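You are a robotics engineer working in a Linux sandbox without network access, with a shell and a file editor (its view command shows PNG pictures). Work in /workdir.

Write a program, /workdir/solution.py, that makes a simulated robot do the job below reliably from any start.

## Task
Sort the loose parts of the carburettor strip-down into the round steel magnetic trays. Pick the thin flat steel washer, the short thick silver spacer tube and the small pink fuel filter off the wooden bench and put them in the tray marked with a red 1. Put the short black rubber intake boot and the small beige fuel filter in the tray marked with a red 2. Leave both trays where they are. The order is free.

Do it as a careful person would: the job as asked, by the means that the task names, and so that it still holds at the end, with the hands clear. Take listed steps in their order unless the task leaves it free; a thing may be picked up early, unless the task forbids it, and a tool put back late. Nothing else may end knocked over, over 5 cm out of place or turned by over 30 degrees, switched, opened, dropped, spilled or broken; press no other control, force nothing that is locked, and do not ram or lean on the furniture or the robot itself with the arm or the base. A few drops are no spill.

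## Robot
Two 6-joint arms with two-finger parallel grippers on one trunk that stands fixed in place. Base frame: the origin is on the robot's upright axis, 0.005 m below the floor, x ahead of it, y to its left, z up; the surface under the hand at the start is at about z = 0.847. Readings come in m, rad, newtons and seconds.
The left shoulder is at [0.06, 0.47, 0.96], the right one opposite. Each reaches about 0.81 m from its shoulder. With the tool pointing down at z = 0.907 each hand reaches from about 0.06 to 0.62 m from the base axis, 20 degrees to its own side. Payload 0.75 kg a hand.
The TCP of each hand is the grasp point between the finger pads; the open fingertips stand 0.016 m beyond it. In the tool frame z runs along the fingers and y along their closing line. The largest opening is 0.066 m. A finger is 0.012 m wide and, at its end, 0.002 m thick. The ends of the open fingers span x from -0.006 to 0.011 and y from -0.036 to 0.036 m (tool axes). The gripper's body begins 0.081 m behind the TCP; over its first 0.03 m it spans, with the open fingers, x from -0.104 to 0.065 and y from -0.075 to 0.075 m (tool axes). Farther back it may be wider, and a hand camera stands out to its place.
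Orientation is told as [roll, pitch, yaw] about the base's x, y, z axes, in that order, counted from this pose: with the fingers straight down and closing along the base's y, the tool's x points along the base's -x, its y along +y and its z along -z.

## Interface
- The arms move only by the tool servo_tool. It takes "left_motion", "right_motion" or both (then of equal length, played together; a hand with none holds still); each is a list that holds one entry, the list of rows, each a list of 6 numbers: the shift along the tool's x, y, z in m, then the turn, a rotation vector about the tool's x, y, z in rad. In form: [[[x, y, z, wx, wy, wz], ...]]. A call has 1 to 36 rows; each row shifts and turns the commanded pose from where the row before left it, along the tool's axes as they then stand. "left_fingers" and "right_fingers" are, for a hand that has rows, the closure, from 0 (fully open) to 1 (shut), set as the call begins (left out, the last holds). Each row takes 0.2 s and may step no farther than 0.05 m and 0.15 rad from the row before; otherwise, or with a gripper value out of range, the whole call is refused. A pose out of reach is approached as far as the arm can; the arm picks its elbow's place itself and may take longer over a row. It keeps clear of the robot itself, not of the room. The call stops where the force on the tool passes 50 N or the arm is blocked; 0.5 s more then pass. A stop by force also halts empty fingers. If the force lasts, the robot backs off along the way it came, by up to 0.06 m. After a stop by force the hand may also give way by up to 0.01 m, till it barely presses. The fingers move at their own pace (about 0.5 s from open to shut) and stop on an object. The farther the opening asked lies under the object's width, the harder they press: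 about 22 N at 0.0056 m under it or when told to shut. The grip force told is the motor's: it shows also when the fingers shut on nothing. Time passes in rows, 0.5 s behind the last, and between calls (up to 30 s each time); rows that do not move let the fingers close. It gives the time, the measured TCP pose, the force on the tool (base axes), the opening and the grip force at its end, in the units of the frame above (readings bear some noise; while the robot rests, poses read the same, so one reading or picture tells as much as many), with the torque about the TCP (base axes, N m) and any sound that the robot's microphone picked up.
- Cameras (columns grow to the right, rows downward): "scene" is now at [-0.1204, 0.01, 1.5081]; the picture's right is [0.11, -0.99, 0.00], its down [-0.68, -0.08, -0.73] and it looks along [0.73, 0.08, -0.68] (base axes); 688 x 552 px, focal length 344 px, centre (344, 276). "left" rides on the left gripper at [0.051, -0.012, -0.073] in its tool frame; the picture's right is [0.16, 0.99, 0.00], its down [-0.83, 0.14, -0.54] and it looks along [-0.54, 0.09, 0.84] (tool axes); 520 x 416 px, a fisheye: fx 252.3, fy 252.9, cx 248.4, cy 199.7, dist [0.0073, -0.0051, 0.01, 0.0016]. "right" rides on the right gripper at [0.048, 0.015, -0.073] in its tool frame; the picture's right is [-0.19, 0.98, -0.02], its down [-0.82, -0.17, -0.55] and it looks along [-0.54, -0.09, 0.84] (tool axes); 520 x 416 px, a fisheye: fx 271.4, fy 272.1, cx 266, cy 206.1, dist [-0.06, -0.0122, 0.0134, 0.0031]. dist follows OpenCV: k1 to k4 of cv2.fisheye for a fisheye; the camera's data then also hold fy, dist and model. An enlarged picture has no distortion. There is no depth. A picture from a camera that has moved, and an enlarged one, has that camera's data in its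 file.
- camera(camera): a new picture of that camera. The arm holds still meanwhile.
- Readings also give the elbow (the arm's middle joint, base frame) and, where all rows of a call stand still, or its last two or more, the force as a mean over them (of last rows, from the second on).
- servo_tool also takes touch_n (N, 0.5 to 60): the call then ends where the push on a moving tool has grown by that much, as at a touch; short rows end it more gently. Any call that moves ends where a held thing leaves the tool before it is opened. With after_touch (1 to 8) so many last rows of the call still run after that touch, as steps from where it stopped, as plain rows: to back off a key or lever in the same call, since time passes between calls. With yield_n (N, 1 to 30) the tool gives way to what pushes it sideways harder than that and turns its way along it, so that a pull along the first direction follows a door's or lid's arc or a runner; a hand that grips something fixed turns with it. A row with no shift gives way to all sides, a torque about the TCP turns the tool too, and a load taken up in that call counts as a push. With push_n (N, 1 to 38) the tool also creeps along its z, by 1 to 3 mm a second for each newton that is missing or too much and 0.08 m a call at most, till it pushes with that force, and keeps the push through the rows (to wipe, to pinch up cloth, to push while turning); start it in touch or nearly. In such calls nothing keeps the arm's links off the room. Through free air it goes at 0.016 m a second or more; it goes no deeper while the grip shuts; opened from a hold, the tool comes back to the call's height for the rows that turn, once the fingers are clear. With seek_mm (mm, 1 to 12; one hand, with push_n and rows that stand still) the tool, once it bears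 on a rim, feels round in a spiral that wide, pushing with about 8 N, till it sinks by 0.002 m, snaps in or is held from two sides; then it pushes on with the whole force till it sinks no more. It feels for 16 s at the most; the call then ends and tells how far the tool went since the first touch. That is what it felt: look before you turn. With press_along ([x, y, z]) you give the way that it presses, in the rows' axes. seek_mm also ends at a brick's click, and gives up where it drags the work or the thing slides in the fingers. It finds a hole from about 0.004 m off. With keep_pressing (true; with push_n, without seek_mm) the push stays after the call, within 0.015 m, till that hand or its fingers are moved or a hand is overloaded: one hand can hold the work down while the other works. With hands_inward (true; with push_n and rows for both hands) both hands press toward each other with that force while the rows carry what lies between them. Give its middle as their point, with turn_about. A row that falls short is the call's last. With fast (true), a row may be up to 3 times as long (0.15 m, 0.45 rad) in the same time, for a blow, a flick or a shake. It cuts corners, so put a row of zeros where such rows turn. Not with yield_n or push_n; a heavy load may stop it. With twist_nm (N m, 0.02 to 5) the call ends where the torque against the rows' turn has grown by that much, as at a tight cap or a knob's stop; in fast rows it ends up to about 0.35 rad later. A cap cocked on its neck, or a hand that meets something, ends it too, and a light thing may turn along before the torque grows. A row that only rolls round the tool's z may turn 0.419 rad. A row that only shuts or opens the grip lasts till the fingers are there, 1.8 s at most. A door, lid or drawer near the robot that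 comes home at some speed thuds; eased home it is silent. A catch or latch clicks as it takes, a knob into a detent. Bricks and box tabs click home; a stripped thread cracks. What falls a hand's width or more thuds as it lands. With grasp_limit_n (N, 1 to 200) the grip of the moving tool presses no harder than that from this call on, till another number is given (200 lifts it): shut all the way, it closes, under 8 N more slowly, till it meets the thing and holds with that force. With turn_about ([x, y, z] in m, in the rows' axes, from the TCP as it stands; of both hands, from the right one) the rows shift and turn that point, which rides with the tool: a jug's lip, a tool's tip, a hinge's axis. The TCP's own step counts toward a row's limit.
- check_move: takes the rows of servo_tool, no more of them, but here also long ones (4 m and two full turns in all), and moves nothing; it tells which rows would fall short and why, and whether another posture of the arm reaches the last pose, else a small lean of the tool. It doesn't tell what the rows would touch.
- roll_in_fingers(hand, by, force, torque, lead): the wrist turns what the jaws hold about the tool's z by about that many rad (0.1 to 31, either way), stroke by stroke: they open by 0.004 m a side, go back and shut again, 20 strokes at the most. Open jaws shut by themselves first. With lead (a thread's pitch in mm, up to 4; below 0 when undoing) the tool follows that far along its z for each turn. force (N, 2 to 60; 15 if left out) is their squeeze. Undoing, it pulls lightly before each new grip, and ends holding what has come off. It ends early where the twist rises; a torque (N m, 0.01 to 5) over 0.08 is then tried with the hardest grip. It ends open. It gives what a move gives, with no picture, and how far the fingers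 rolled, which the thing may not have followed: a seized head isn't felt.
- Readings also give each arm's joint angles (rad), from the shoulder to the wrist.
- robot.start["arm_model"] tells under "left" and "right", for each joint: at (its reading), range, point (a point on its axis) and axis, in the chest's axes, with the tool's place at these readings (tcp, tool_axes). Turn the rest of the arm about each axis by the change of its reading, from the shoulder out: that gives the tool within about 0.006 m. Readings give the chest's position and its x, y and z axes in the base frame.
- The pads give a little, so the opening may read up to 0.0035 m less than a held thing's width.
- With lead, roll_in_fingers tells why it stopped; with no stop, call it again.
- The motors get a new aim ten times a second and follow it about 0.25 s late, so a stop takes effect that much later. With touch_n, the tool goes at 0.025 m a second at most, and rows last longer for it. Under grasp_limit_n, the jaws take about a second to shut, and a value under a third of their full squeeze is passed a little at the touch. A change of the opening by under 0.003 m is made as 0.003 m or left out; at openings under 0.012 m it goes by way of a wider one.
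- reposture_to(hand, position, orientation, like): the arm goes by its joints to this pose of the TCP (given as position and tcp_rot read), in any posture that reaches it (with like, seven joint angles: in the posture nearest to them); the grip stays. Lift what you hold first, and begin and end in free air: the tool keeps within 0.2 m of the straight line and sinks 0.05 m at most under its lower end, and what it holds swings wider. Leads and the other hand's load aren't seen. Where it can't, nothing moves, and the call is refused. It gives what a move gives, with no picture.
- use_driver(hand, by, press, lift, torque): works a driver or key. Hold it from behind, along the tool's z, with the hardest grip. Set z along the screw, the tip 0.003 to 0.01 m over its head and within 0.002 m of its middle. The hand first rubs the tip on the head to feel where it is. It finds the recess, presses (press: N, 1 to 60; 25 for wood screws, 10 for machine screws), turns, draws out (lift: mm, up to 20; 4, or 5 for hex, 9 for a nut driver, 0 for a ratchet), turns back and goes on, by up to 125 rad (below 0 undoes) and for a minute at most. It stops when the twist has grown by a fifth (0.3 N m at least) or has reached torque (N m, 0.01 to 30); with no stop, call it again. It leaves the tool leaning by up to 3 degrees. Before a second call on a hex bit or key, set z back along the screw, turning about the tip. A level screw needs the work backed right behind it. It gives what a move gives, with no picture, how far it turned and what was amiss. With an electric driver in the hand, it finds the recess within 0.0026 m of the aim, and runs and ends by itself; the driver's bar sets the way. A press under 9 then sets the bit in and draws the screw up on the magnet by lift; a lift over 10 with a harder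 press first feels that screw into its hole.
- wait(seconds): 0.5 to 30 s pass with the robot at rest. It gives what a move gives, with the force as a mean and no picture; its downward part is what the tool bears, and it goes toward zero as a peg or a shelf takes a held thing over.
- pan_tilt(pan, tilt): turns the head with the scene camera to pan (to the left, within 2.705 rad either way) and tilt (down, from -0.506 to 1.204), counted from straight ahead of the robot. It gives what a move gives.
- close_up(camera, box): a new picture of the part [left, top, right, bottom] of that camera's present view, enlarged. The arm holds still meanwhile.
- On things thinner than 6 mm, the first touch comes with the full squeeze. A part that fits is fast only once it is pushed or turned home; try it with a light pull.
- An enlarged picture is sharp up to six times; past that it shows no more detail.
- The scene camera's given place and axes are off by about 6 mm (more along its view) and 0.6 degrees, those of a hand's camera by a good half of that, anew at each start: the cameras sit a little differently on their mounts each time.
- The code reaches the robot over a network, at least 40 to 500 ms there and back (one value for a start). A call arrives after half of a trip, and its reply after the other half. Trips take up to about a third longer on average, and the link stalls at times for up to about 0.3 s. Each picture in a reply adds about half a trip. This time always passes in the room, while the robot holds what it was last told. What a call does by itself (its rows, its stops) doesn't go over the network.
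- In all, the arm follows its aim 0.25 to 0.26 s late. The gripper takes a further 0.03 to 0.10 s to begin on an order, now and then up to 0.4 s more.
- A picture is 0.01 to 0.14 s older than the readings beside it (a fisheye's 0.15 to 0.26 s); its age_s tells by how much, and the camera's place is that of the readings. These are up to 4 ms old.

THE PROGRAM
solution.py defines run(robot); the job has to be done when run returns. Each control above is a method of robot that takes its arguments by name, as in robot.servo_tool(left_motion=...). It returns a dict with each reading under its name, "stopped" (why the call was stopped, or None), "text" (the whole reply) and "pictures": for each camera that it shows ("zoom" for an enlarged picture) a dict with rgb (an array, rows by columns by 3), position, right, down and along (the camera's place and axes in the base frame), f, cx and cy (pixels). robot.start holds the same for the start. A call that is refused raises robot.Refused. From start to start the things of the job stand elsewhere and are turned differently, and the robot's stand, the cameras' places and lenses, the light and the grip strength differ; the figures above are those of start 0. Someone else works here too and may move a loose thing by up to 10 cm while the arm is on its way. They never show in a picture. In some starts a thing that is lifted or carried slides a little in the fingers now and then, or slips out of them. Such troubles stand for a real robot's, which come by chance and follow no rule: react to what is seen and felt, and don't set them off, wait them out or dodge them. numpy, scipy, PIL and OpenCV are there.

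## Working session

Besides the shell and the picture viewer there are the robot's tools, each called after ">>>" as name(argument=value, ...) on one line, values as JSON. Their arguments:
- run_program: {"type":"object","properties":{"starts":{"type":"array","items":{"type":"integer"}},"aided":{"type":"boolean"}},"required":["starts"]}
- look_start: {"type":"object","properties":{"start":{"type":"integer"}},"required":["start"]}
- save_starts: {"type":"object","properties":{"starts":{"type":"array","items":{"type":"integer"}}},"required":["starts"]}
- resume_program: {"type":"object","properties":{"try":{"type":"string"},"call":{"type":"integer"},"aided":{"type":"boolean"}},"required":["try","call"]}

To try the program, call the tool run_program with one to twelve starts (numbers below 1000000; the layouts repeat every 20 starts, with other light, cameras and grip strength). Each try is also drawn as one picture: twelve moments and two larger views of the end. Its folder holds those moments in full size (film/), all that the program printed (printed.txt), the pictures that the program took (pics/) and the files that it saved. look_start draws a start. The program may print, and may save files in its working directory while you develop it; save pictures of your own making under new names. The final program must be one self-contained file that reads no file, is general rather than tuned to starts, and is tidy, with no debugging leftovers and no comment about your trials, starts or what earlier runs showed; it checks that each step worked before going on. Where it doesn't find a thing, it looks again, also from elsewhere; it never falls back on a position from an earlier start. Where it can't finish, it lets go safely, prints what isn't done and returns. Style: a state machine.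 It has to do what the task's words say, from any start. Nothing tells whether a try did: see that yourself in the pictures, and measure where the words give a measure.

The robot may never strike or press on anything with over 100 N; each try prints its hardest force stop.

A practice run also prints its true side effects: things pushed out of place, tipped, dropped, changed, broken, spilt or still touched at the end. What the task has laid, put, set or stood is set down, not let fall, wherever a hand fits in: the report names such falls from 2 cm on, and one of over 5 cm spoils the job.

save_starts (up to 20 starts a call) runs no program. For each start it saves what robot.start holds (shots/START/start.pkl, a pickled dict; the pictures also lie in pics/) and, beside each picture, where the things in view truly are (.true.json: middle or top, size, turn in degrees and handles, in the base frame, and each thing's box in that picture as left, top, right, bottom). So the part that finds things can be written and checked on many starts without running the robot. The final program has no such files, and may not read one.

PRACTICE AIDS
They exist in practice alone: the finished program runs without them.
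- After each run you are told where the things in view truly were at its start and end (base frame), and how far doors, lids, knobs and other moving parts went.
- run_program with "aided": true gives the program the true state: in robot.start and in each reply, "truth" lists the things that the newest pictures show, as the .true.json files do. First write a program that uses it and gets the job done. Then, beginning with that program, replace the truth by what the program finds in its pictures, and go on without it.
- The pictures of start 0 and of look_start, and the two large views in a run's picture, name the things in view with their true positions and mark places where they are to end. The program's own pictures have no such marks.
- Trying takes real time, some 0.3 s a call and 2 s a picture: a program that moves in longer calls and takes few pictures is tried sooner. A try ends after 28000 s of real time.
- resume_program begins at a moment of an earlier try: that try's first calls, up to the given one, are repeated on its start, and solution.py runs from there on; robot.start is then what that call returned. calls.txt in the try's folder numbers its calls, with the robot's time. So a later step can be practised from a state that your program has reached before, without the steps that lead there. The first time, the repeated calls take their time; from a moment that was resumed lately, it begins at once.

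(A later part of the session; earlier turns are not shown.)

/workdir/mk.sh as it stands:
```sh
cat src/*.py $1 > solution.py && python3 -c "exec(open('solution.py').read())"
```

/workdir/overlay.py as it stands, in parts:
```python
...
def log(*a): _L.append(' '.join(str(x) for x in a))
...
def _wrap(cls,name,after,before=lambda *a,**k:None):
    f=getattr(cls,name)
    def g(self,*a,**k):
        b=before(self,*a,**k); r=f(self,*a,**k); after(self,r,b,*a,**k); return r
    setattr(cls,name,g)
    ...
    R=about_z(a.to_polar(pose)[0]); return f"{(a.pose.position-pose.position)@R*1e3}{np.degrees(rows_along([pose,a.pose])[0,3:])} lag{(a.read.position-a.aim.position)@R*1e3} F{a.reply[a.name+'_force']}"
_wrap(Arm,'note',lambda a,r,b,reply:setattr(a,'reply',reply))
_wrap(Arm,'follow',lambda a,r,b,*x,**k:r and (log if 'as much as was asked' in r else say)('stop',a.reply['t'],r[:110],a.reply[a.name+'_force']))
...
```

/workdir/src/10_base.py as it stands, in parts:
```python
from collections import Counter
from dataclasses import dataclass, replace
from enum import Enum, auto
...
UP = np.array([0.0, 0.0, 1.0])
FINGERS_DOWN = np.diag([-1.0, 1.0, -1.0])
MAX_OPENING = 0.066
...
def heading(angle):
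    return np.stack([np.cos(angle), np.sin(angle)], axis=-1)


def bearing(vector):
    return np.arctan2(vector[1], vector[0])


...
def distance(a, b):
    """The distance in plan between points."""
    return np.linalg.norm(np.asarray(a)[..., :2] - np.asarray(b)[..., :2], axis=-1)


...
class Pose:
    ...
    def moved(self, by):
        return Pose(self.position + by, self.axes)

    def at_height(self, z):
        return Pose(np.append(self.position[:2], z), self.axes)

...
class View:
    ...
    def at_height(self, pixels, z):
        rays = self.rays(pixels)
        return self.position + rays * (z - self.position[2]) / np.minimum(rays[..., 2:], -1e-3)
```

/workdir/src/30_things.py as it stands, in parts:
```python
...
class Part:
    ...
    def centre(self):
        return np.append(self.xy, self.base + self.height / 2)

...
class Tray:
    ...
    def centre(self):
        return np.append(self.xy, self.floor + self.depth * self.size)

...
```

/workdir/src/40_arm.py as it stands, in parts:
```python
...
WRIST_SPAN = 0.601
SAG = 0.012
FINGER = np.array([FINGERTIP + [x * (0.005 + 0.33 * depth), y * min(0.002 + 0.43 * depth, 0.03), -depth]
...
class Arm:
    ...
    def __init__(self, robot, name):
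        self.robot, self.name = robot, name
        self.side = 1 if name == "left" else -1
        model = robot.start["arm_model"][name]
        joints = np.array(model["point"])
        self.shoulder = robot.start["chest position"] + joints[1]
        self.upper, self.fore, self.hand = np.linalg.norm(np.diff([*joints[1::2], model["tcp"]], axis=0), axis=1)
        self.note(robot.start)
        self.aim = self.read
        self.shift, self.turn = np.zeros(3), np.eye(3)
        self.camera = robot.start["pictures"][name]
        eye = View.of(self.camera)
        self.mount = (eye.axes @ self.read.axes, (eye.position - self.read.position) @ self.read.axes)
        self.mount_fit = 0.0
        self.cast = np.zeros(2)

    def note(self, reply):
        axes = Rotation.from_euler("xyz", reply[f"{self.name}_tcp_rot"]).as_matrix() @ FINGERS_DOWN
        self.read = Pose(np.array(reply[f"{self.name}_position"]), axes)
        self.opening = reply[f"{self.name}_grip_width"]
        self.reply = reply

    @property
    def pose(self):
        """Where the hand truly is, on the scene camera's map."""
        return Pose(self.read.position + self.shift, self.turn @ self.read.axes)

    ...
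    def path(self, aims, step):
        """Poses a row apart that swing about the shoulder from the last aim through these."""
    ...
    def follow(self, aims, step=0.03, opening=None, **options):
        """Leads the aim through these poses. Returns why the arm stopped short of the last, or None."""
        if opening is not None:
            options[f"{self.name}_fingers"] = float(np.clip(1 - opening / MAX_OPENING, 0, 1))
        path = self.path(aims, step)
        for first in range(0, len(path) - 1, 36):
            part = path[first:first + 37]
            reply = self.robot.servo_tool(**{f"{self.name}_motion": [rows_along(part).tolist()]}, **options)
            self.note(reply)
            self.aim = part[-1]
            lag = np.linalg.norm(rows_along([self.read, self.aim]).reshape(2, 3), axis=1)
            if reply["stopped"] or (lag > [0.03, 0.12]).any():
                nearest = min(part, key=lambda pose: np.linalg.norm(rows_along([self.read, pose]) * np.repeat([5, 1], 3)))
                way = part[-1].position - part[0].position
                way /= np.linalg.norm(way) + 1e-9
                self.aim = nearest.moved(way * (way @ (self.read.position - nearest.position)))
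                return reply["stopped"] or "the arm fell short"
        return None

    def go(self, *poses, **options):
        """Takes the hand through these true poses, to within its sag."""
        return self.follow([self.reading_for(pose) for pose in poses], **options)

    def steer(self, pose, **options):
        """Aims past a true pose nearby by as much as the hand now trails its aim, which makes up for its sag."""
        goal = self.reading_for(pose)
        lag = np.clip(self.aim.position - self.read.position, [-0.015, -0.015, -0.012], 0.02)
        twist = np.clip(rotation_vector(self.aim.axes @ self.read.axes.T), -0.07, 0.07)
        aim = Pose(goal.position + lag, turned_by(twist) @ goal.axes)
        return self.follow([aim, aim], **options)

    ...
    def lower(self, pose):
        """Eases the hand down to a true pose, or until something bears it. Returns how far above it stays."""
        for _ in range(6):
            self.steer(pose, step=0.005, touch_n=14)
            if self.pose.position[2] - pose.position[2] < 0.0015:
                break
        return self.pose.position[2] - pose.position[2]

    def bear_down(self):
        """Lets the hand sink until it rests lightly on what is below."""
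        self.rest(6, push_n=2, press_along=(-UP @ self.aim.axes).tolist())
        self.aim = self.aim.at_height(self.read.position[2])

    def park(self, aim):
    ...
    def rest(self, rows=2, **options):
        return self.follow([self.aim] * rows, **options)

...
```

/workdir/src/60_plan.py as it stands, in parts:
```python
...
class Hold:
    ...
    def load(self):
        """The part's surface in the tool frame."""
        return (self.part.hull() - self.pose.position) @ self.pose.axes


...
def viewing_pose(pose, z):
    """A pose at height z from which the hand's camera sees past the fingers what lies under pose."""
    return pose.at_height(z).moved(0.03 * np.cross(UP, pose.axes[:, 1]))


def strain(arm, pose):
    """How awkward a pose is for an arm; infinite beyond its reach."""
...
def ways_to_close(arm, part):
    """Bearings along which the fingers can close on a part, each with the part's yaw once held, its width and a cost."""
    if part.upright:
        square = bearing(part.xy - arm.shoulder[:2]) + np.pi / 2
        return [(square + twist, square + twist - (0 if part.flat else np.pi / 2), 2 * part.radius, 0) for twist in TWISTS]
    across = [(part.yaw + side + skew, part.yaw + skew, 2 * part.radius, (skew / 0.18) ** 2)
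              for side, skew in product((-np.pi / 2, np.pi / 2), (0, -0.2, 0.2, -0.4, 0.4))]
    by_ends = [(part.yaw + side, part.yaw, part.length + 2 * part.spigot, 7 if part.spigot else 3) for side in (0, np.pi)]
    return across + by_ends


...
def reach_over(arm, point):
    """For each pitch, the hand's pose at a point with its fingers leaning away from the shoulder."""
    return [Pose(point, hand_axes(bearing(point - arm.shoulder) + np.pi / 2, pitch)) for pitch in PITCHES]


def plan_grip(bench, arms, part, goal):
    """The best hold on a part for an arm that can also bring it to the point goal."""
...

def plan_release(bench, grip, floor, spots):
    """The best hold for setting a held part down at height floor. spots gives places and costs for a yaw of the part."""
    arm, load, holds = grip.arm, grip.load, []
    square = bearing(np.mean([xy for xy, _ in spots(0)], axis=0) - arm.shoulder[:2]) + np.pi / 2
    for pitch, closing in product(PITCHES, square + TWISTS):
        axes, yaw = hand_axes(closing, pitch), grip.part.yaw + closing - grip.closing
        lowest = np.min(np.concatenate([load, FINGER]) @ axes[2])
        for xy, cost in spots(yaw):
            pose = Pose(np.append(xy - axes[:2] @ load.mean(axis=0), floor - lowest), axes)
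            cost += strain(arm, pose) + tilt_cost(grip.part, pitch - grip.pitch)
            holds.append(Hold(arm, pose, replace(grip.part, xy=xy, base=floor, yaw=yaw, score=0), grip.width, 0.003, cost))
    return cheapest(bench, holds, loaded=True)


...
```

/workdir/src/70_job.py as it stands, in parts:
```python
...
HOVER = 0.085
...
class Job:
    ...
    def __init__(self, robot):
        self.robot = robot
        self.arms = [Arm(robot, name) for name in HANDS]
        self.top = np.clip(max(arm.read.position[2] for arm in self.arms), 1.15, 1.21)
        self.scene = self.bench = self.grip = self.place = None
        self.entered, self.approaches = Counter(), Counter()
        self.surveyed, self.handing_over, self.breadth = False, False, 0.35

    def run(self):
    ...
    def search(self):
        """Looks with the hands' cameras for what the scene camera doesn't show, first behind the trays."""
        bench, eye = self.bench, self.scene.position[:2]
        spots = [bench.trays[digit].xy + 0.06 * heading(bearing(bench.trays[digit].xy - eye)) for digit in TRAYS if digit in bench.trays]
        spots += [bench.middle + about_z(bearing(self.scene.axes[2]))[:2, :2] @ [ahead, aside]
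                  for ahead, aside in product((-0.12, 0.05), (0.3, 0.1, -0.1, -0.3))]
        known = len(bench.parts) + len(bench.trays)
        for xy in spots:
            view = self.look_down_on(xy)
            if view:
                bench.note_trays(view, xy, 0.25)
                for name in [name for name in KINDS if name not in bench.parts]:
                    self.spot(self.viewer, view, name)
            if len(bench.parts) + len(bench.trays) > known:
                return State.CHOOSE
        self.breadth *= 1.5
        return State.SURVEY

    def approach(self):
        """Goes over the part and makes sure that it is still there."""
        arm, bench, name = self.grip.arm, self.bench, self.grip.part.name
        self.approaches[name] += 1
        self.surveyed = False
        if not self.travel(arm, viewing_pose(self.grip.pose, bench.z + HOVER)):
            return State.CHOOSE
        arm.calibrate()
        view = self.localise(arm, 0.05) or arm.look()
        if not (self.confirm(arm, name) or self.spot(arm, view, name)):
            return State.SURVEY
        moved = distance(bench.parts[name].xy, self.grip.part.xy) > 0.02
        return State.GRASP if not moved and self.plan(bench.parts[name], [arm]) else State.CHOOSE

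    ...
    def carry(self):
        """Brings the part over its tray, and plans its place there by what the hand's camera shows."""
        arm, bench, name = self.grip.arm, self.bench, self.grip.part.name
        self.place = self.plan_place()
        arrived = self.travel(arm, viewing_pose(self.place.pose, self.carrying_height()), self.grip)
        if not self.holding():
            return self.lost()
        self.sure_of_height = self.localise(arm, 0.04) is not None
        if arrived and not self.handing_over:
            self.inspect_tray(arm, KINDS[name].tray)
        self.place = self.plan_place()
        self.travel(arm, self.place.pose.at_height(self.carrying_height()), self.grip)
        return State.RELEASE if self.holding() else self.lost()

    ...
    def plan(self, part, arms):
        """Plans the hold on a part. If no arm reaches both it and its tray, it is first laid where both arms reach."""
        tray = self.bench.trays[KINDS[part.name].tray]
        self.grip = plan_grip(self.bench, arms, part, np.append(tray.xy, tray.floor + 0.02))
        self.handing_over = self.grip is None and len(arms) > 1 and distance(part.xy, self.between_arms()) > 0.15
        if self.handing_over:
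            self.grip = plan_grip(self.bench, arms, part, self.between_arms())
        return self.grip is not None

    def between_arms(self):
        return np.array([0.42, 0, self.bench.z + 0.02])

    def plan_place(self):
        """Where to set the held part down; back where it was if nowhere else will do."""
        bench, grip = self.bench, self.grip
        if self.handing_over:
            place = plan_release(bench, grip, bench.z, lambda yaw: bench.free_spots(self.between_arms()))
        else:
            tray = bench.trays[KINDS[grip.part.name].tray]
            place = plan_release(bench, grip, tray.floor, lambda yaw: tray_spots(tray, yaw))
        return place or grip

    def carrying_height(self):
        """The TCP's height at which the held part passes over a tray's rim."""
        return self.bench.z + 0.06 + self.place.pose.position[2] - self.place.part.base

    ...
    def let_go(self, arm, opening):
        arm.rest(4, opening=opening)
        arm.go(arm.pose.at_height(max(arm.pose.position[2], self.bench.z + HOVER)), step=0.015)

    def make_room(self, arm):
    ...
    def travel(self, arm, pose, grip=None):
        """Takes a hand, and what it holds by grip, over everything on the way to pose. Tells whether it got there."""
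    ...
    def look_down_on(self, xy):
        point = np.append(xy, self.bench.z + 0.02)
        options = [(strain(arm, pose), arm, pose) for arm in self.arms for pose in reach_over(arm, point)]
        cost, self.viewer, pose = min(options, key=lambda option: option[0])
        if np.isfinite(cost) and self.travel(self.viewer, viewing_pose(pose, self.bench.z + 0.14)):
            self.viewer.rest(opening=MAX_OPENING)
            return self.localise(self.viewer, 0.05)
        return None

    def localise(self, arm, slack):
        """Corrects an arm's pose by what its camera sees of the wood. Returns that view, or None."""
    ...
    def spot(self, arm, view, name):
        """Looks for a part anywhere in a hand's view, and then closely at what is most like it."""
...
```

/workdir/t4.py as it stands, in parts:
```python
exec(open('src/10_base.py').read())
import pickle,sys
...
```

```bash
cd /workdir && python3 -c "
import pickle
s=pickle.load(open('shots/0/start.pkl','rb')) if __import__('os').path.exists('shots/0/start.pkl') else None
print(list(s.keys())); print(s['text'][:1500])
import pprint; pprint.pprint(s['arm_model']['left'])
"; ls shots | head -30
```

```text
['stopped', 'text', 't', 'left_position', 'left_tcp_rot', 'left_force', 'left_wrist_torque', 'left_grip_width', 'left_grip_force', 'left_joint angles', 'left_elbow', 'right_position', 'right_tcp_rot', 'right_force', 'right_wrist_torque', 'right_grip_width', 'right_grip_force', 'right_joint angles', 'right_elbow', 'chest position', 'chest axes', 'head pan, tilt', 'pictures', 'arm_model']
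t: 0.0
left_position: [0.3139, 0.1643, 1.0678]
left_tcp_rot: [0.01, 0.009, 0.0]
left_force: [-0.3, 0.5, -0.2]
left_wrist_torque: [-0.06, -0.02, 0.01]
left_grip_width: 0.066
left_grip_force: 0.0
left_joint angles: [0.878, 0.14, 0.0, 1.37, 0.0, 1.646, 0.876]
left_elbow: [0.1239, 0.3931, 1.2489]
right_position: [0.2753, -0.0919, 1.0669]
right_tcp_rot: [-0.012, 0.003, 0.0]
right_force: [-0.2, -0.7, 0.2]
right_wrist_torque: [-0.02, 0.06, 0.01]
right_grip_width: 0.066
right_grip_force: 0.1
right_joint angles: [1.054, 0.278, 0.0, 1.178, -0.002, 1.698, 1.054]
right_elbow: [0.129, -0.3491, 1.232]
chest position: [-0.0, -0.0, 0.9599]
chest axes: [[1.0, 0.0003, 0.0], [-0.0003, 1.0, 0.0], [0.0, 0.0, 1.0]]
head pan, tilt: [0.115, 0.749]
{'at': [0.8772, 0.13893, 0.0, 1.36939, 0.0007, 1.64672, 0.87685],
 'axis': [[0.0, 0.0, -1.0],
          [0.7689, 0.6393, 0.0],
          [0.0, 0.0, 0.0],
          [0.7689, 0.6393, 0.0],
          [-0.6381, 0.7674, -0.0625],
          [0.769, 0.6393, -0.0006],
          [0.009, -0.0098, 0.9999]],
 'point': [[0.06, 0.47, -0.048],
           [0.06, 0.47, 0.0],
           [0.06, 0.47, 0.0],
           [0.1242, 0.3927, 0.2889],
           [0.2519, 0.2392, 0.3014],
           [0.3157, 0.1625, 0.3076],
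           [0.3147, 0.1635, 0.2029]],
 'range': [[-3.05433, 3.05433],
           [-1.81514, 1.22173],
           [0.0, 0.0],
           [0.03491, 3.10669],
           [-3.05433, 3.05433],
           [-1.8326, 2.19911],
           [-3.05433, 3.05433]],
 'slides': [False, False, False, False, False, False, False],
 'tcp': [0.3139, 0.1644, 0.1079],
 'tool_axes': [[-1.0, -0.0005, 0.0082],
               [-0.0004, 1.0, 0.0098],
               [-0.0082, 0.0098, -0.9999]]}
0
1
10
11
12
13
14
15
16
17
18
19
2
3
4
5
6
7
8
9
```

```bash
cd /workdir && python3 - <<'E'
import re
def sub(f,a,b,n=1):
    s=open(f).read(); assert s.count(a)>=1,(f,a); open(f,'w').write(s.replace(a,b) if n==0 else s.replace(a,b,n))
f='src/40_arm.py'
sub(f,'SAG = 0.012','SAG = 0.02')
sub(f,"        self.aim = self.read\n","        self.aim, self.aim_known = self.read, True\n")
sub(f,"        self.reply = reply\n","")
sub(f,"(lag > [0.03, 0.12]).any()","(lag > [0.045, 0.15]).any()")
sub(f,"""                self.aim = nearest.moved(way * (way @ (self.read.position - nearest.position)))
""","""                self.aim, self.aim_known = nearest.moved(way * (way @ (self.read.position - nearest.position))), False
""")
sub(f,"[-0.015, -0.015, -0.012], 0.02)","-0.015, 0.025)")
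sub(f,"""        for _ in range(6):
            self.steer(pose, step=0.005, touch_n=14)""","""        for _ in range(5):
            self.steer(pose, step=0.005)""")
sub(f,"""        self.rest(6, push_n=2, press_along=(-UP @ self.aim.axes).tolist())
        self.aim = self.aim.at_height(self.read.position[2])
""","""        before = self.read.position[2]
        self.rest(8, push_n=2, press_along=(-UP @ self.aim.axes).tolist())
        self.aim, self.aim_known = self.aim.moved((self.read.position[2] - before) * UP), False

    def rise(self, z):
        \"\"\"Lifts the hand into free air. If a stop or a push has left the aim in doubt, it is set anew there.\"\"\"
        self.go(self.pose.at_height(max(self.pose.position[2], z)), step=0.012)
        if not self.aim_known:
            orientation = Rotation.from_matrix(self.aim.axes @ FINGERS_DOWN).as_euler("xyz")
            with suppress(self.robot.Refused):
                self.note(self.robot.reposture_to(hand=self.name, position=self.aim.position.tolist(),
                                                  orientation=orientation.tolist(), like=self.joints))
                self.aim_known = True
""")
sub(f,"""        self.opening = reply[f"{self.name}_grip_width"]
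""","""        self.opening = reply[f"{self.name}_grip_width"]
        self.joints = list(reply[f"{self.name}_joint angles"])
""")
sub('src/10_base.py',"from dataclasses","from contextlib import suppress\nfrom dataclasses")
f='src/60_plan.py'
sub(f,"7 if part.spigot else 3","8 if part.spigot else 4")
sub(f,'''def plan_release(''','''def relay_spots(arms, start, end):
    """Places on the bench between two points that both arms reach, with their costs."""
    aside = np.append(heading(bearing(end - start) + np.pi / 2), 0)
    points = [start + share * (end - start) + off * aside for share, off in product(np.linspace(0.15, 0.85, 11), (0, -0.04, 0.04))]
    costs = [sum(min(strain(arm, pose) for pose in reach_over(arm, point)) for arm in arms) for point in points]
    return [(point[:2], cost) for point, cost in zip(points, costs) if np.isfinite(cost)]


def plan_release(''')
f='src/70_job.py'
sub(f,"        self.surveyed, self.handing_over, self.breadth = False, False, 0.35\n","        self.surveyed = self.sure_of_height = False\n        self.breadth, self.relay = 0.35, []\n")
sub(f,"""            view = self.look_down_on(xy)
            if view:""","""            arm, view = self.look_down_on(xy)
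            if view:""")
sub(f,"self.spot(self.viewer, view, name)","self.spot(arm, view, name)")
sub(f,"""        cost, self.viewer, pose = min(options, key=lambda option: option[0])
        if np.isfinite(cost) and self.travel(self.viewer, viewing_pose(pose, self.bench.z + 0.14)):
            self.viewer.rest(opening=MAX_OPENING)
            return self.localise(self.viewer, 0.05)
        return None""","""        cost, arm, pose = min(options, key=lambda option: option[0])
        if np.isfinite(cost) and self.travel(arm, viewing_pose(pose, self.bench.z + 0.14)):
            arm.rest(opening=MAX_OPENING)
            return arm, self.localise(arm, 0.05)
        return arm, None""")
sub(f,"""        self.handing_over = self.grip is None and len(arms) > 1 and distance(part.xy, self.between_arms()) > 0.15
        if self.handing_over:
            self.grip = plan_grip(self.bench, arms, part, self.between_arms())
        return self.grip is not None

    def between_arms(self):
        return np.array([0.42, 0, self.bench.z + 0.02])
""","""        self.relay = [] if self.grip else relay_spots(self.arms, part.centre, np.append(tray.xy, part.centre[2]))
        if self.relay:
            xy, _ = min(self.relay, key=lambda spot: spot[1])
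            self.grip = plan_grip(self.bench, arms, part, np.append(xy, part.centre[2]))
        return self.grip is not None
""")
sub(f,"lambda yaw: bench.free_spots(self.between_arms())","lambda yaw: self.relay")
sub(f,"self.handing_over","self.relay",0)
sub(f,"self.bench.z + 0.06 + self.place","self.bench.z + 0.055 + SAG + self.place")
sub(f,"        arm.go(arm.pose.at_height(max(arm.pose.position[2], self.bench.z + HOVER)), step=0.015)\n","        arm.rise(self.bench.z + HOVER)\n")
sub(f,"""        self.place = self.plan_place()
        arrived =""","""        self.place = self.plan_place()
        arm.rise(self.carrying_height())
        arrived =""")
f='overlay.py'
sub(f,"_wrap(Arm,'note',lambda a,r,b,reply:setattr(a,'reply',reply))","""def _note(a,r,b,reply):
    a.reply=reply; x=[l for l in reply['text'].split('\\n') if not l.startswith(('t:','left_','right_','chest','head'))]
    if x: log('   text',reply['t'],' | '.join(x)[:400])
_wrap(Arm,'note',_note)
_wrap(Arm,'rise',lambda a,r,b,z:log('  rise',b,a.aim_known,'lag',(a.read.position-a.aim.position)*1e3),lambda a,z:a.aim_known)
_wrap(Job,'holding',lambda j,r,b:(log if r else say)('  holding',r,j.grip.arm.reply['t'],j.grip.arm.opening,j.grip.arm.reply[j.grip.arm.name+'_grip_force']))""")
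sub(f,"r[:110]","r[:200]")
E
sh mk.sh overlay.py
```

```text
(no output)
```

>>> run_program(starts=[0,1,2,3])

```text
start 0: the program ran to its end; ended at 236 s after 182 calls; force stops 0; side effects: none; picture: runs/009_start0/film.png
truly, at the start (base frame, m): steel washer middle [0.568, 0.244, 0.848], turned -68.0 degrees; magnetic tray 1 top [0.464, 0.071, 0.858], turned -95.0 degrees; intake boot middle [0.418, -0.075, 0.865], turned -40.0 degrees; magnetic tray 2 top [0.582, -0.176, 0.858], turned 85.0 degrees; spacer middle [0.616, 0.205, 0.859], turned -134.0 degrees; fuel filter middle [0.445, 0.254, 0.858], turned 48.0 degrees; fuel filter middle [0.379, -0.154, 0.858], turned -150.0 degrees; magnetic tray middle [0.464, 0.071, 0.865], turned -95.0 degrees; magnetic tray middle [0.582, -0.176, 0.863], turned 85.0 degrees; jet spanner middle [0.649, 0.091, 0.849], turned -1.0 degrees; brass brush middle [0.652, 0.043, 0.859], turned -4.0 degrees
truly, at the end (base frame, m): steel washer middle [0.449, 0.086, 0.859], turned -110.0 degrees; magnetic tray 1 top [0.462, 0.072, 0.858], turned -95.0 degrees; intake boot middle [0.576, -0.154, 0.876], turned -29.0 degrees; magnetic tray 2 top [0.582, -0.176, 0.858], turned 85.0 degrees; spacer middle [0.442, 0.052, 0.869], turned 169.0 degrees; fuel filter middle [0.481, 0.082, 0.868], turned -58.0 degrees; fuel filter middle [0.587, -0.191, 0.868], turned -165.0 degrees; measuring jug middle [0.554, -0.499, 0.915], turned -166.0 degrees; hardened old gasket middle [0.585, -0.346, 0.848]; float bowl middle [0.643, 0.526, 0.864], turned -87.0 degrees; choke lever middle [0.658, 0.642, 0.916], turned to -0.0 degrees (shut 0.0, open 72.0); float bowl middle [0.639, 0.596, 0.864], turned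 -87.0 degrees; throttle lever middle [0.704, 0.632, 0.942], turned to -0.0 degrees (shut 0.0, open 55.0); carburettor bank middle [0.686, 0.633, 0.899], turned -87.0 degrees; float bowl middle [0.636, 0.666, 0.864], turned -87.0 degrees
truly, parts that move: choke lever turns from 0 (shut) to 72 (open) degrees: -0 at the start, -0 to -0 on the way, -0 at the end; third drain screw turns from 0 (shut) to 360 (open) degrees: 0 at the start, 0 to 0 on the way, 0 at the end; throttle lever turns from 0 (shut) to 55 (open) degrees: -0 at the start, -0 to -0 on the way, -0 at the end; fourth drain screw turns from 0 (shut) to 360 (open) degrees: 0 at the start, 0 to 0 on the way, 0 at the end; caliper slider slides from 0 (shut) to 140 (open) mm: 56.2 at the start, 56.2 to 56.2 on the way, 56.2 at the end

start 1: the program ran to its end; ended at 372 s after 223 calls; force stops 0; side effects: jet spanner was pushed out of place; tray was pushed out of place; picture: runs/009_start1/film.png
truly, at the start (base frame, m): steel washer middle [0.412, 0.156, 0.848], turned -131.0 degrees; magnetic tray 1 top [0.458, 0.032, 0.858], turned -86.0 degrees; intake boot middle [0.37, -0.138, 0.865], turned 28.0 degrees; magnetic tray 2 top [0.572, -0.084, 0.858], turned -86.0 degrees; spacer middle [0.413, 0.281, 0.859], turned 107.0 degrees; fuel filter middle [0.592, 0.173, 0.858], turned -13.0 degrees; fuel filter middle [0.623, -0.216, 0.858], turned -25.0 degrees; magnetic tray middle [0.458, 0.032, 0.865], turned -86.0 degrees; jet spanner middle [0.577, 0.125, 0.849], turned -24.0 degrees; magnetic tray middle [0.572, -0.084, 0.863], turned -86.0 degrees
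truly, at the end (base frame, m): steel washer middle [0.461, 0.105, 0.861], turned 180.0 degrees; magnetic tray 1 top [0.465, 0.09, 0.86], turned -108.0 degrees; intake boot middle [0.583, -0.097, 0.876], turned 37.0 degrees; magnetic tray 2 top [0.562, -0.086, 0.858], turned -83.0 degrees; spacer middle [0.487, 0.072, 0.87], turned 116.0 degrees; fuel filter middle [0.506, 0.095, 0.869], turned -85.0 degrees; fuel filter middle [0.545, -0.07, 0.868], turned 51.0 degrees; choke lever middle [0.56, 0.635, 0.917], turned to -0.0 degrees (shut 0.0, open 72.0); float bowl middle [0.563, 0.516, 0.864], turned -78.0 degrees; float bowl middle [0.548, 0.586, 0.864], turned -78.0 degrees; throttle lever middle [0.607, 0.632, 0.944], turned to -0.0 degrees (shut 0.0, open 55.0); top cover middle [0.652, 0.535, 0.946], turned -78.0 degrees; carburettor bank middle [0.589, 0.631, 0.899], turned -78.0 degrees; top cover middle [0.637, 0.605, 0.946], turned -78.0 degrees; float bowl middle [0.533, 0.656, 0.864], turned -78.0 degrees; float bowl middle [0.519, 0.726, 0.864], turned -78.0 degrees
truly, parts that move: choke lever turns from 0 (shut) to 72 (open) degrees: -0 at the start, -0 to -0 on the way, -0 at the end; throttle lever turns from 0 (shut) to 55 (open) degrees: -0 at the start, -0 to -0 on the way, -0 at the end; third drain screw turns from 0 (shut) to 360 (open) degrees: 0 at the start, 0 to 0 on the way, 0 at the end; fourth drain screw turns from 0 (shut) to 360 (open) degrees: 0 at the start, 0 to 0 on the way, 0 at the end; caliper slider slides from 0 (shut) to 143 (open) mm: 57 at the start, 57 to 57 on the way, 57 at the end; cleaner power switch turns from -12 (shut) to 12 (open) degrees: -12 at the start, -12 to -12 on the way, -12 at the end
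  cal left [ 4.1  0.4 -2.7] 0.77

start 2: the program ran to its end; ended at 270 s after 197 calls; force stops 0; side effects: none; picture: runs/009_start2/film.png
truly, at the start (base frame, m): magnetic tray 1 top [0.515, 0.407, 0.958], turned -95.0 degrees; intake boot middle [0.387, 0.115, 0.965], turned -93.0 degrees; magnetic tray 2 top [0.616, 0.261, 0.958], turned -95.0 degrees; spacer middle [0.526, 0.559, 0.958], turned -141.0 degrees; fuel filter middle [0.665, 0.612, 0.957], turned -78.0 degrees; fuel filter middle [0.438, 0.184, 0.957], turned 73.0 degrees; magnetic tray middle [0.515, 0.407, 0.965], turned -95.0 degrees; magnetic tray middle [0.616, 0.261, 0.963], turned -95.0 degrees; jet spanner middle [0.679, 0.545, 0.948], turned 7.0 degrees
truly, at the end (base frame, m): magnetic tray 1 top [0.508, 0.408, 0.958], turned -96.0 degrees; intake boot middle [0.634, 0.282, 0.977], turned -59.0 degrees; magnetic tray 2 top [0.613, 0.263, 0.958], turned -96.0 degrees; spacer middle [0.53, 0.423, 0.97], turned 159.0 degrees; fuel filter middle [0.49, 0.412, 0.969], turned -95.0 degrees; fuel filter middle [0.606, 0.243, 0.969], turned 146.0 degrees; magnetic tray middle [0.508, 0.408, 0.965], turned -96.0 degrees; magnetic tray middle [0.613, 0.263, 0.963], turned -96.0 degrees; jet spanner middle [0.679, 0.545, 0.948], turned 7.0 degrees; measuring jug middle [0.639, -0.214, 1.019], turned -122.0 degrees
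truly, parts that move: fourth drain screw turns from 0 (shut) to 360 (open) degrees: 0 at the start, 0 to 0 on the way, 0 at the end; third drain screw turns from 0 (shut) to 360 (open) degrees: 0 at the start, 0 to 0 on the way, 0 at the end; caliper slider slides from 0 (shut) to 157 (open) mm: 62.7 at the start, 62.7 to 62.7 on the way, 62.7 at the end
approach boot -> SURVEY

start 3: the program ran to its end; ended at 255 s after 194 calls; force stops 0; side effects: none; picture: runs/009_start3/film.png
truly, at the start (base frame, m): steel washer middle [0.33, 0.374, 0.88], turned 88.0 degrees; magnetic tray 1 top [0.385, 0.253, 0.89], turned -173.0 degrees; intake boot middle [0.43, -0.103, 0.898], turned -51.0 degrees; magnetic tray 2 top [0.599, -0.059, 0.89], turned 93.0 degrees; spacer middle [0.36, 0.449, 0.891], turned -74.0 degrees; fuel filter middle [0.628, 0.357, 0.89], turned 51.0 degrees; fuel filter middle [0.547, -0.2, 0.89], turned 87.0 degrees; magnetic tray middle [0.385, 0.253, 0.897], turned -173.0 degrees; jet spanner middle [0.606, 0.25, 0.881], turned -31.0 degrees; magnetic tray middle [0.599, -0.059, 0.895], turned 93.0 degrees; float bowl middle [0.569, 0.672, 0.896], turned -78.0 degrees; cross-head screwdriver middle [0.8, 0.402, 0.892], turned -172.0 degrees; brass brush middle [0.709, 0.193, 0.89], turned 9.0 degrees; flat screwdriver middle [0.813, 0.34, 0.892], turned -177.0 degrees
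truly, at the end (base frame, m): steel washer middle [0.391, 0.245, 0.891], turned 81.0 degrees; magnetic tray 1 top [0.38, 0.256, 0.89], turned -173.0 degrees; intake boot middle [0.579, -0.054, 0.909], turned -63.0 degrees; magnetic tray 2 top [0.599, -0.059, 0.89], turned 93.0 degrees; spacer middle [0.366, 0.236, 0.902], turned -47.0 degrees; fuel filter middle [0.393, 0.284, 0.901], turned -26.0 degrees; fuel filter middle [0.609, -0.077, 0.901], turned 36.0 degrees; magnetic tray middle [0.38, 0.256, 0.897], turned -173.0 degrees; measuring jug middle [0.614, -0.387, 0.951], turned -142.0 degrees; float bowl middle [0.569, 0.672, 0.896], turned -78.0 degrees; float bowl middle [0.555, 0.744, 0.896], turned -78.0 degrees; jet spanner middle [0.606, 0.25, 0.881], turned -31.0 degrees; choke lever middle [0.567, 0.794, 0.951], turned to -0.0 degrees (shut 0.0, open 72.0)
truly, parts that move: choke lever turns from 0 (shut) to 72 (open) degrees: -0 at the start, -0 to -0 on the way, -0 at the end; throttle lever turns from 0 (shut) to 55 (open) degrees: -0 at the start, -0 to -0 on the way, -0 at the end; third drain screw turns from 0 (shut) to 360 (open) degrees: 0 at the start, 0 to 0 on the way, 0 at the end; fourth drain screw turns from 0 (shut) to 360 (open) degrees: 0 at the start, 0 to 0 on the way, 0 at the end; caliper slider slides from 0 (shut) to 146 (open) mm: 58.4 at the start, 58.4 to 58.4 on the way, 58.4 at the end
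stop 68.2 stopped in row 4 (left hand): the held thing left the tool; the commanded pose is now the measured one [-3.8, 1.7, -1.5]
```

```bash
cd /workdir && cut -c1-190 runs/009_start1/log.txt | grep -v holding | head -120
```

```text
   text 6.3 left joints allow a turn about the tool's z of: [2.967, -2.967]
   text 12.6 right joints allow a turn about the tool's z of: [2.967, -2.967]
   text 21.9 left joints allow a turn about the tool's z of: [2.967, -2.967]
   text 23.4 right joints allow a turn about the tool's z of: [2.967, -2.967]
   text 28.1 left joints allow a turn about the tool's z of: [2.967, -2.967]
   text 29.6 right joints allow a turn about the tool's z of: [2.967, -2.967]
== survey -> MEASURE 
   text 35.6 left joints allow a turn about the tool's z of: [2.967, -2.967]
   text 37.2 left joints allow a turn about the tool's z of: [2.967, -2.967]
!!   cal left [ 4.1  0.4 -2.7] 0.77
== measure -> CHOOSE z0.815 s1.04 1234 wash0.79@0.450,0.165 pink0.61@0.649,0.183 spac0.75@0.451,0.299 beig0.66@0.684,-0.237 boot0.79@0.403,-0.155
== choose -> APPROACH l washer p5 tw0 r0.480 w19+8 c2.6
   text 49.9 left joints allow a turn about the tool's z of: [2.967, -2.967]
   text 53.4 left joints allow a turn about the tool's z of: [3.142, -2.967]
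  travel True [-2.5  2.9  1.6][0.5 0.2 0. ] lag[-2.5  2.9  1.6] F[-10.0, 9.4, 0.9]
   text 54.9 left joints allow a turn about the tool's z of: [3.142, -2.967]
  cal left [ 0.1 -0.3 -0.5] 1.0
  loc [  8.4  11.2 -19.6][-0.4 -0.8 -1.7] wrist [ 10.6   4.4 -19.8]
  confirm 0 washer True 0.68 [-0.2  0. ]
== approach -> GRASP l washer p5 tw0 r0.480 w18+8 c2.5
   text 58.8 left joints allow a turn about the tool's z of: [2.967, -2.967]
   text 60.4 left joints allow a turn about the tool's z of: [2.967, -2.967]
   text 61.7 left joints allow a turn about the tool's z of: [3.142, -2.967]
  settle True [-0.3 -1.9 -1.7][0.  0.4 0. ] lag[ 1.3 -1.9  5.2] F[2.2, -3.4, 5.8]
  loc [ 2.  -0.7 -1.8][-0.  0. -0.] wrist [ 1.2 -1.9 -1.8]
  confirm 1 washer True 0.84 [ 0.3 -0.4]
   text 65.4 left joints allow a turn about the tool's z of: [3.142, -2.967]
   text 66.6 left joints allow a turn about the tool's z of: [2.967, -2.967]
   text 67.9 left joints allow a turn about the tool's z of: [3.142, -2.967]
   text 69.1 left joints allow a turn about the tool's z of: [2.967, -2.967]
   text 70.5 left joints allow a turn about the tool's z of: [2.967, -2.967]
  lower 70.5 [ 0.8 -0.6  4. ][ 0.  -0.  -0.1] lag[ 4.4 -5.9 19. ] F[-1.0, -3.9, 23.0]
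   text 73.0 left joints allow a turn about the tool's z of: [2.967, -2.967]
  bear [-1.4  1.1  0.1][0.  0.6 0.4] lag[ 3.1 -4.8 19. ] F[-0.4, -1.5, 8.9]
   text 76.4 left joints allow a turn about the tool's z of: [2.967, -2.967]
   text 78.4 left joints allow a turn about the tool's z of: [2.967, -2.967]
== grasp -> CARRY opening 0.0153
   text 80.4 left joints allow a turn about the tool's z of: [2.967, -2.967]
  rise False True lag [-1.   1.  -9.4]
   text 84.1 left joints allow a turn about the tool's z of: [2.967, -2.967]
  travel True [-4.3  1.1 -8.7][-0.1  1.4  0.1] lag[-4.3  1.1 -8.7] F[-11.8, 14.3, -0.1]
  loc [ 5.4 -2.1  3.3][0.3 0.3 0.5] wrist [ 3.7 -5.3  3.5]
   text 88.2 left joints allow a turn about the tool's z of: [2.967, -2.967]
  travel True [-3.2 -1.4 -8.7][0.1 0.9 0.2] lag[-3.2 -1.4 -8.7] F[-14.7, 17.1, -3.5]
== carry -> RELEASE l washer p15 tw-0 r0.552 w18+3 c1.0 opening 0.0153
   text 89.6 left joints allow a turn about the tool's z of: [2.967, -2.967]
   text 90.9 left joints allow a turn about the tool's z of: [2.967, -2.967]
   text 92.1 left joints allow a turn about the tool's z of: [2.967, -2.967]
   text 93.4 left joints allow a turn about the tool's z of: [2.967, -2.967]
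  settle True [-0.9  1.1 -4.7][-0.1  0.4  0. ] lag[ -3.3   0.8 -17.2] F[-7.7, 8.1, -3.6]
   text 95.4 left joints allow a turn about the tool's z of: [2.967, -2.967]
   text 97.1 left joints allow a turn about the tool's z of: [3.142, -2.967]
   text 98.6 left joints allow a turn about the tool's z of: [3.142, -2.967]
   text 100.1 left joints allow a turn about the tool's z of: [3.142, -2.967]
   text 101.4 left joints allow a turn about the tool's z of: [2.967, -2.967]
  lower 101.4 [2.8 0.4 9.1][ 0.  -0.8 -0.1] lag[ 7.4  2.9 24.1] F[-9.0, 11.5, 16.1]
   text 103.8 left joints allow a turn about the tool's z of: [2.967, -2.967]
  bear [-5.1 -0.7 -0.2][ 0.   2.1 -0. ] lag[ 2.3  2.2 24.1] F[-9.6, 12.0, 7.3]
   text 105.7 left joints allow a turn about the tool's z of: [2.967, -2.967]
   text 107.8 left joints allow a turn about the tool's z of: [2.967, -2.967]
  rise False True lag [ -1.9   2.  -20.8]
== release -> CHECK 
   text 110.5 left joints allow a turn about the tool's z of: [2.967, -2.967]
  confirm 2 washer True 0.63 [3.4 1.8]
== check -> CHOOSE 0.63 moved 4
== choose -> APPROACH l pink filter p25 tw16 r0.572 w23+8 c2.3
   text 114.0 left joints allow a turn about the tool's z of: [3.491, -2.618]
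  travel True [-2.5 -2.2 -3.1][0.1 0.5 0.2] lag[-2.5 -2.2 -3.1] F[2.9, -2.3, 5.9]
  loc [ 4.9 13.9 -3.2][ 0.  -0.6 -0.2] wrist [ 9.3 10.3 -4.1]
  confirm 3 pink filter True 0.60 [-4.   0.8]
== approach -> GRASP l pink filter p25 tw15 r0.567 w22+8 c2.1
   text 117.9 left joints allow a turn about the tool's z of: [3.316, -2.618]
   text 119.4 left joints allow a turn about the tool's z of: [3.316, -2.618]
   text 120.7 left joints allow a turn about the tool's z of: [3.316, -2.618]
  settle True [ 0.9 -1.  -0.5][ 0.1 -0.2  0. ] lag[-1.6 -0.9 -4.2] F[1.4, -1.1, 5.3]
  loc [ 1.7  0.4 -2.2][ 0.1 -0.   0. ] wrist [ 1.6 -0.3 -2.3]
  confirm 4 pink filter True 0.70 [ 3.9 -0.7]
   text 124.5 left joints allow a turn about the tool's z of: [3.316, -2.618]
   text 125.9 left joints allow a turn about the tool's z of: [3.316, -2.618]
   text 127.2 left joints allow a turn about the tool's z of: [3.316, -2.618]
   text 128.5 left joints allow a turn about the tool's z of: [3.316, -2.618]
   text 130.3 left joints allow a turn about the tool's z of: [3.316, -2.618]
  lower 130.3 [0.6 0.7 3.6][ 0.1 -0.1  0. ] lag[-2.4 -1.4 14.9] F[-29.7, 15.5, 20.4]
   text 134.0 left joints allow a turn about the tool's z of: [3.316, -2.618]
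   text 135.9 left joints allow a turn about the tool's z of: [3.316, -2.618]
== grasp -> CARRY opening 0.0199
   text 137.9 left joints allow a turn about the tool's z of: [3.316, -2.618]
  rise True True lag [ -4.    2.1 -36.1]
   text 141.8 left joints allow a turn about the tool's z of: [2.793, -3.142]
  travel True [ -3.2   3.5 -28.7][ 0.3  3.1 -0.2] lag[ -3.2   3.5 -28.7] F[16.0, -17.4, -0.2]
  loc [ -2.5 -15.1   4.9][ 0.3  0.4 -0.1] wrist [-10.7  -9.7   5.2]
  confirm 5 washer False 0.47 [-1.3  0.8]
   text 146.0 left joints allow a turn about the tool's z of: [3.142, -2.967]
  travel True [-3.7  1.9 -8.1][-0.1  1.   0.3] lag[-3.7  1.9 -8.1] F[-14.3, 19.0, -3.8]
== carry -> RELEASE l pink filter p20 tw2 r0.552 w22+3 c1.5 opening 0.0199
   text 147.6 left joints allow a turn about the tool's z of: [3.142, -2.967]
   text 148.9 left joints allow a turn about the tool's z of: [3.142, -2.967]
   text 150.1 left joints allow a turn about the tool's z of: [3.142, -2.967]
   text 151.4 left joints allow a turn about the tool's z of: [3.142, -2.967]
  settle True [-0.6 -1.4 -2.5][0.2 0.4 0.4] lag[ -4.2  -0.4 -16. ] F[-8.9, 10.9, -3.5]
   text 153.7 left joints allow a turn about the tool's z of: [3.142, -2.967]
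   text 155.3 left joints allow a turn about the tool's z of: [3.142, -2.967]
   text 156.8 left joints allow a turn about the tool's z of: [3.142, -2.967]
   text 158.3 left joints allow a turn about the tool's z of: [3.142, -2.967]
   text 159.8 left joints allow a turn about the tool's z of: [3.142, -2.967]
  lower 159.8 [ 2.2 -0.   4.7][ 0.1 -0.5  0.2] lag[ 4.9  1.3 16.1] F[7.2, -7.7, 20.7]
   text 162.3 left joints allow a turn about the tool's z of: [3.142, -2.967]
  bear [-2.5  0.1  0.4][-0.1  0.8 -0. ] lag[ 2.5  1.4 16.1] F[-9.0, 10.5, 4.7]
   text 164.1 left joints allow a turn about the tool's z of: [3.142, -2.967]
   text 166.2 left joints allow a turn about the tool's z of: [3.142, -2.967]
  rise False True lag [ -1.7   3.1 -25.4]
== release -> CHECK 
   text 168.7 left joints allow a turn about the tool's z of: [3.142, -2.967]
  confirm 6 washer True 0.67 [-1.1  7.6]
  confirm 7 pink filter True 0.52 [-7.1  3.3]
== check -> CHOOSE 0.52 moved 8
== choose -> APPROACH l spacer p15 tw-54 r0.394 w24+8 c1.7
   text 173.3 left joints allow a turn about the tool's z of: [1.92, -4.014]
  travel True [ -3.5  -0.3 -11.2][ 1.6  1.3 -0.1] lag[ -3.5  -0.3 -11.2] F[14.0, -4.9, -1.0]
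  loc [-6.8 19.8  0.4][-1.4 -0.8 -0.7] wrist [-7.3 22.  -0.2]
```

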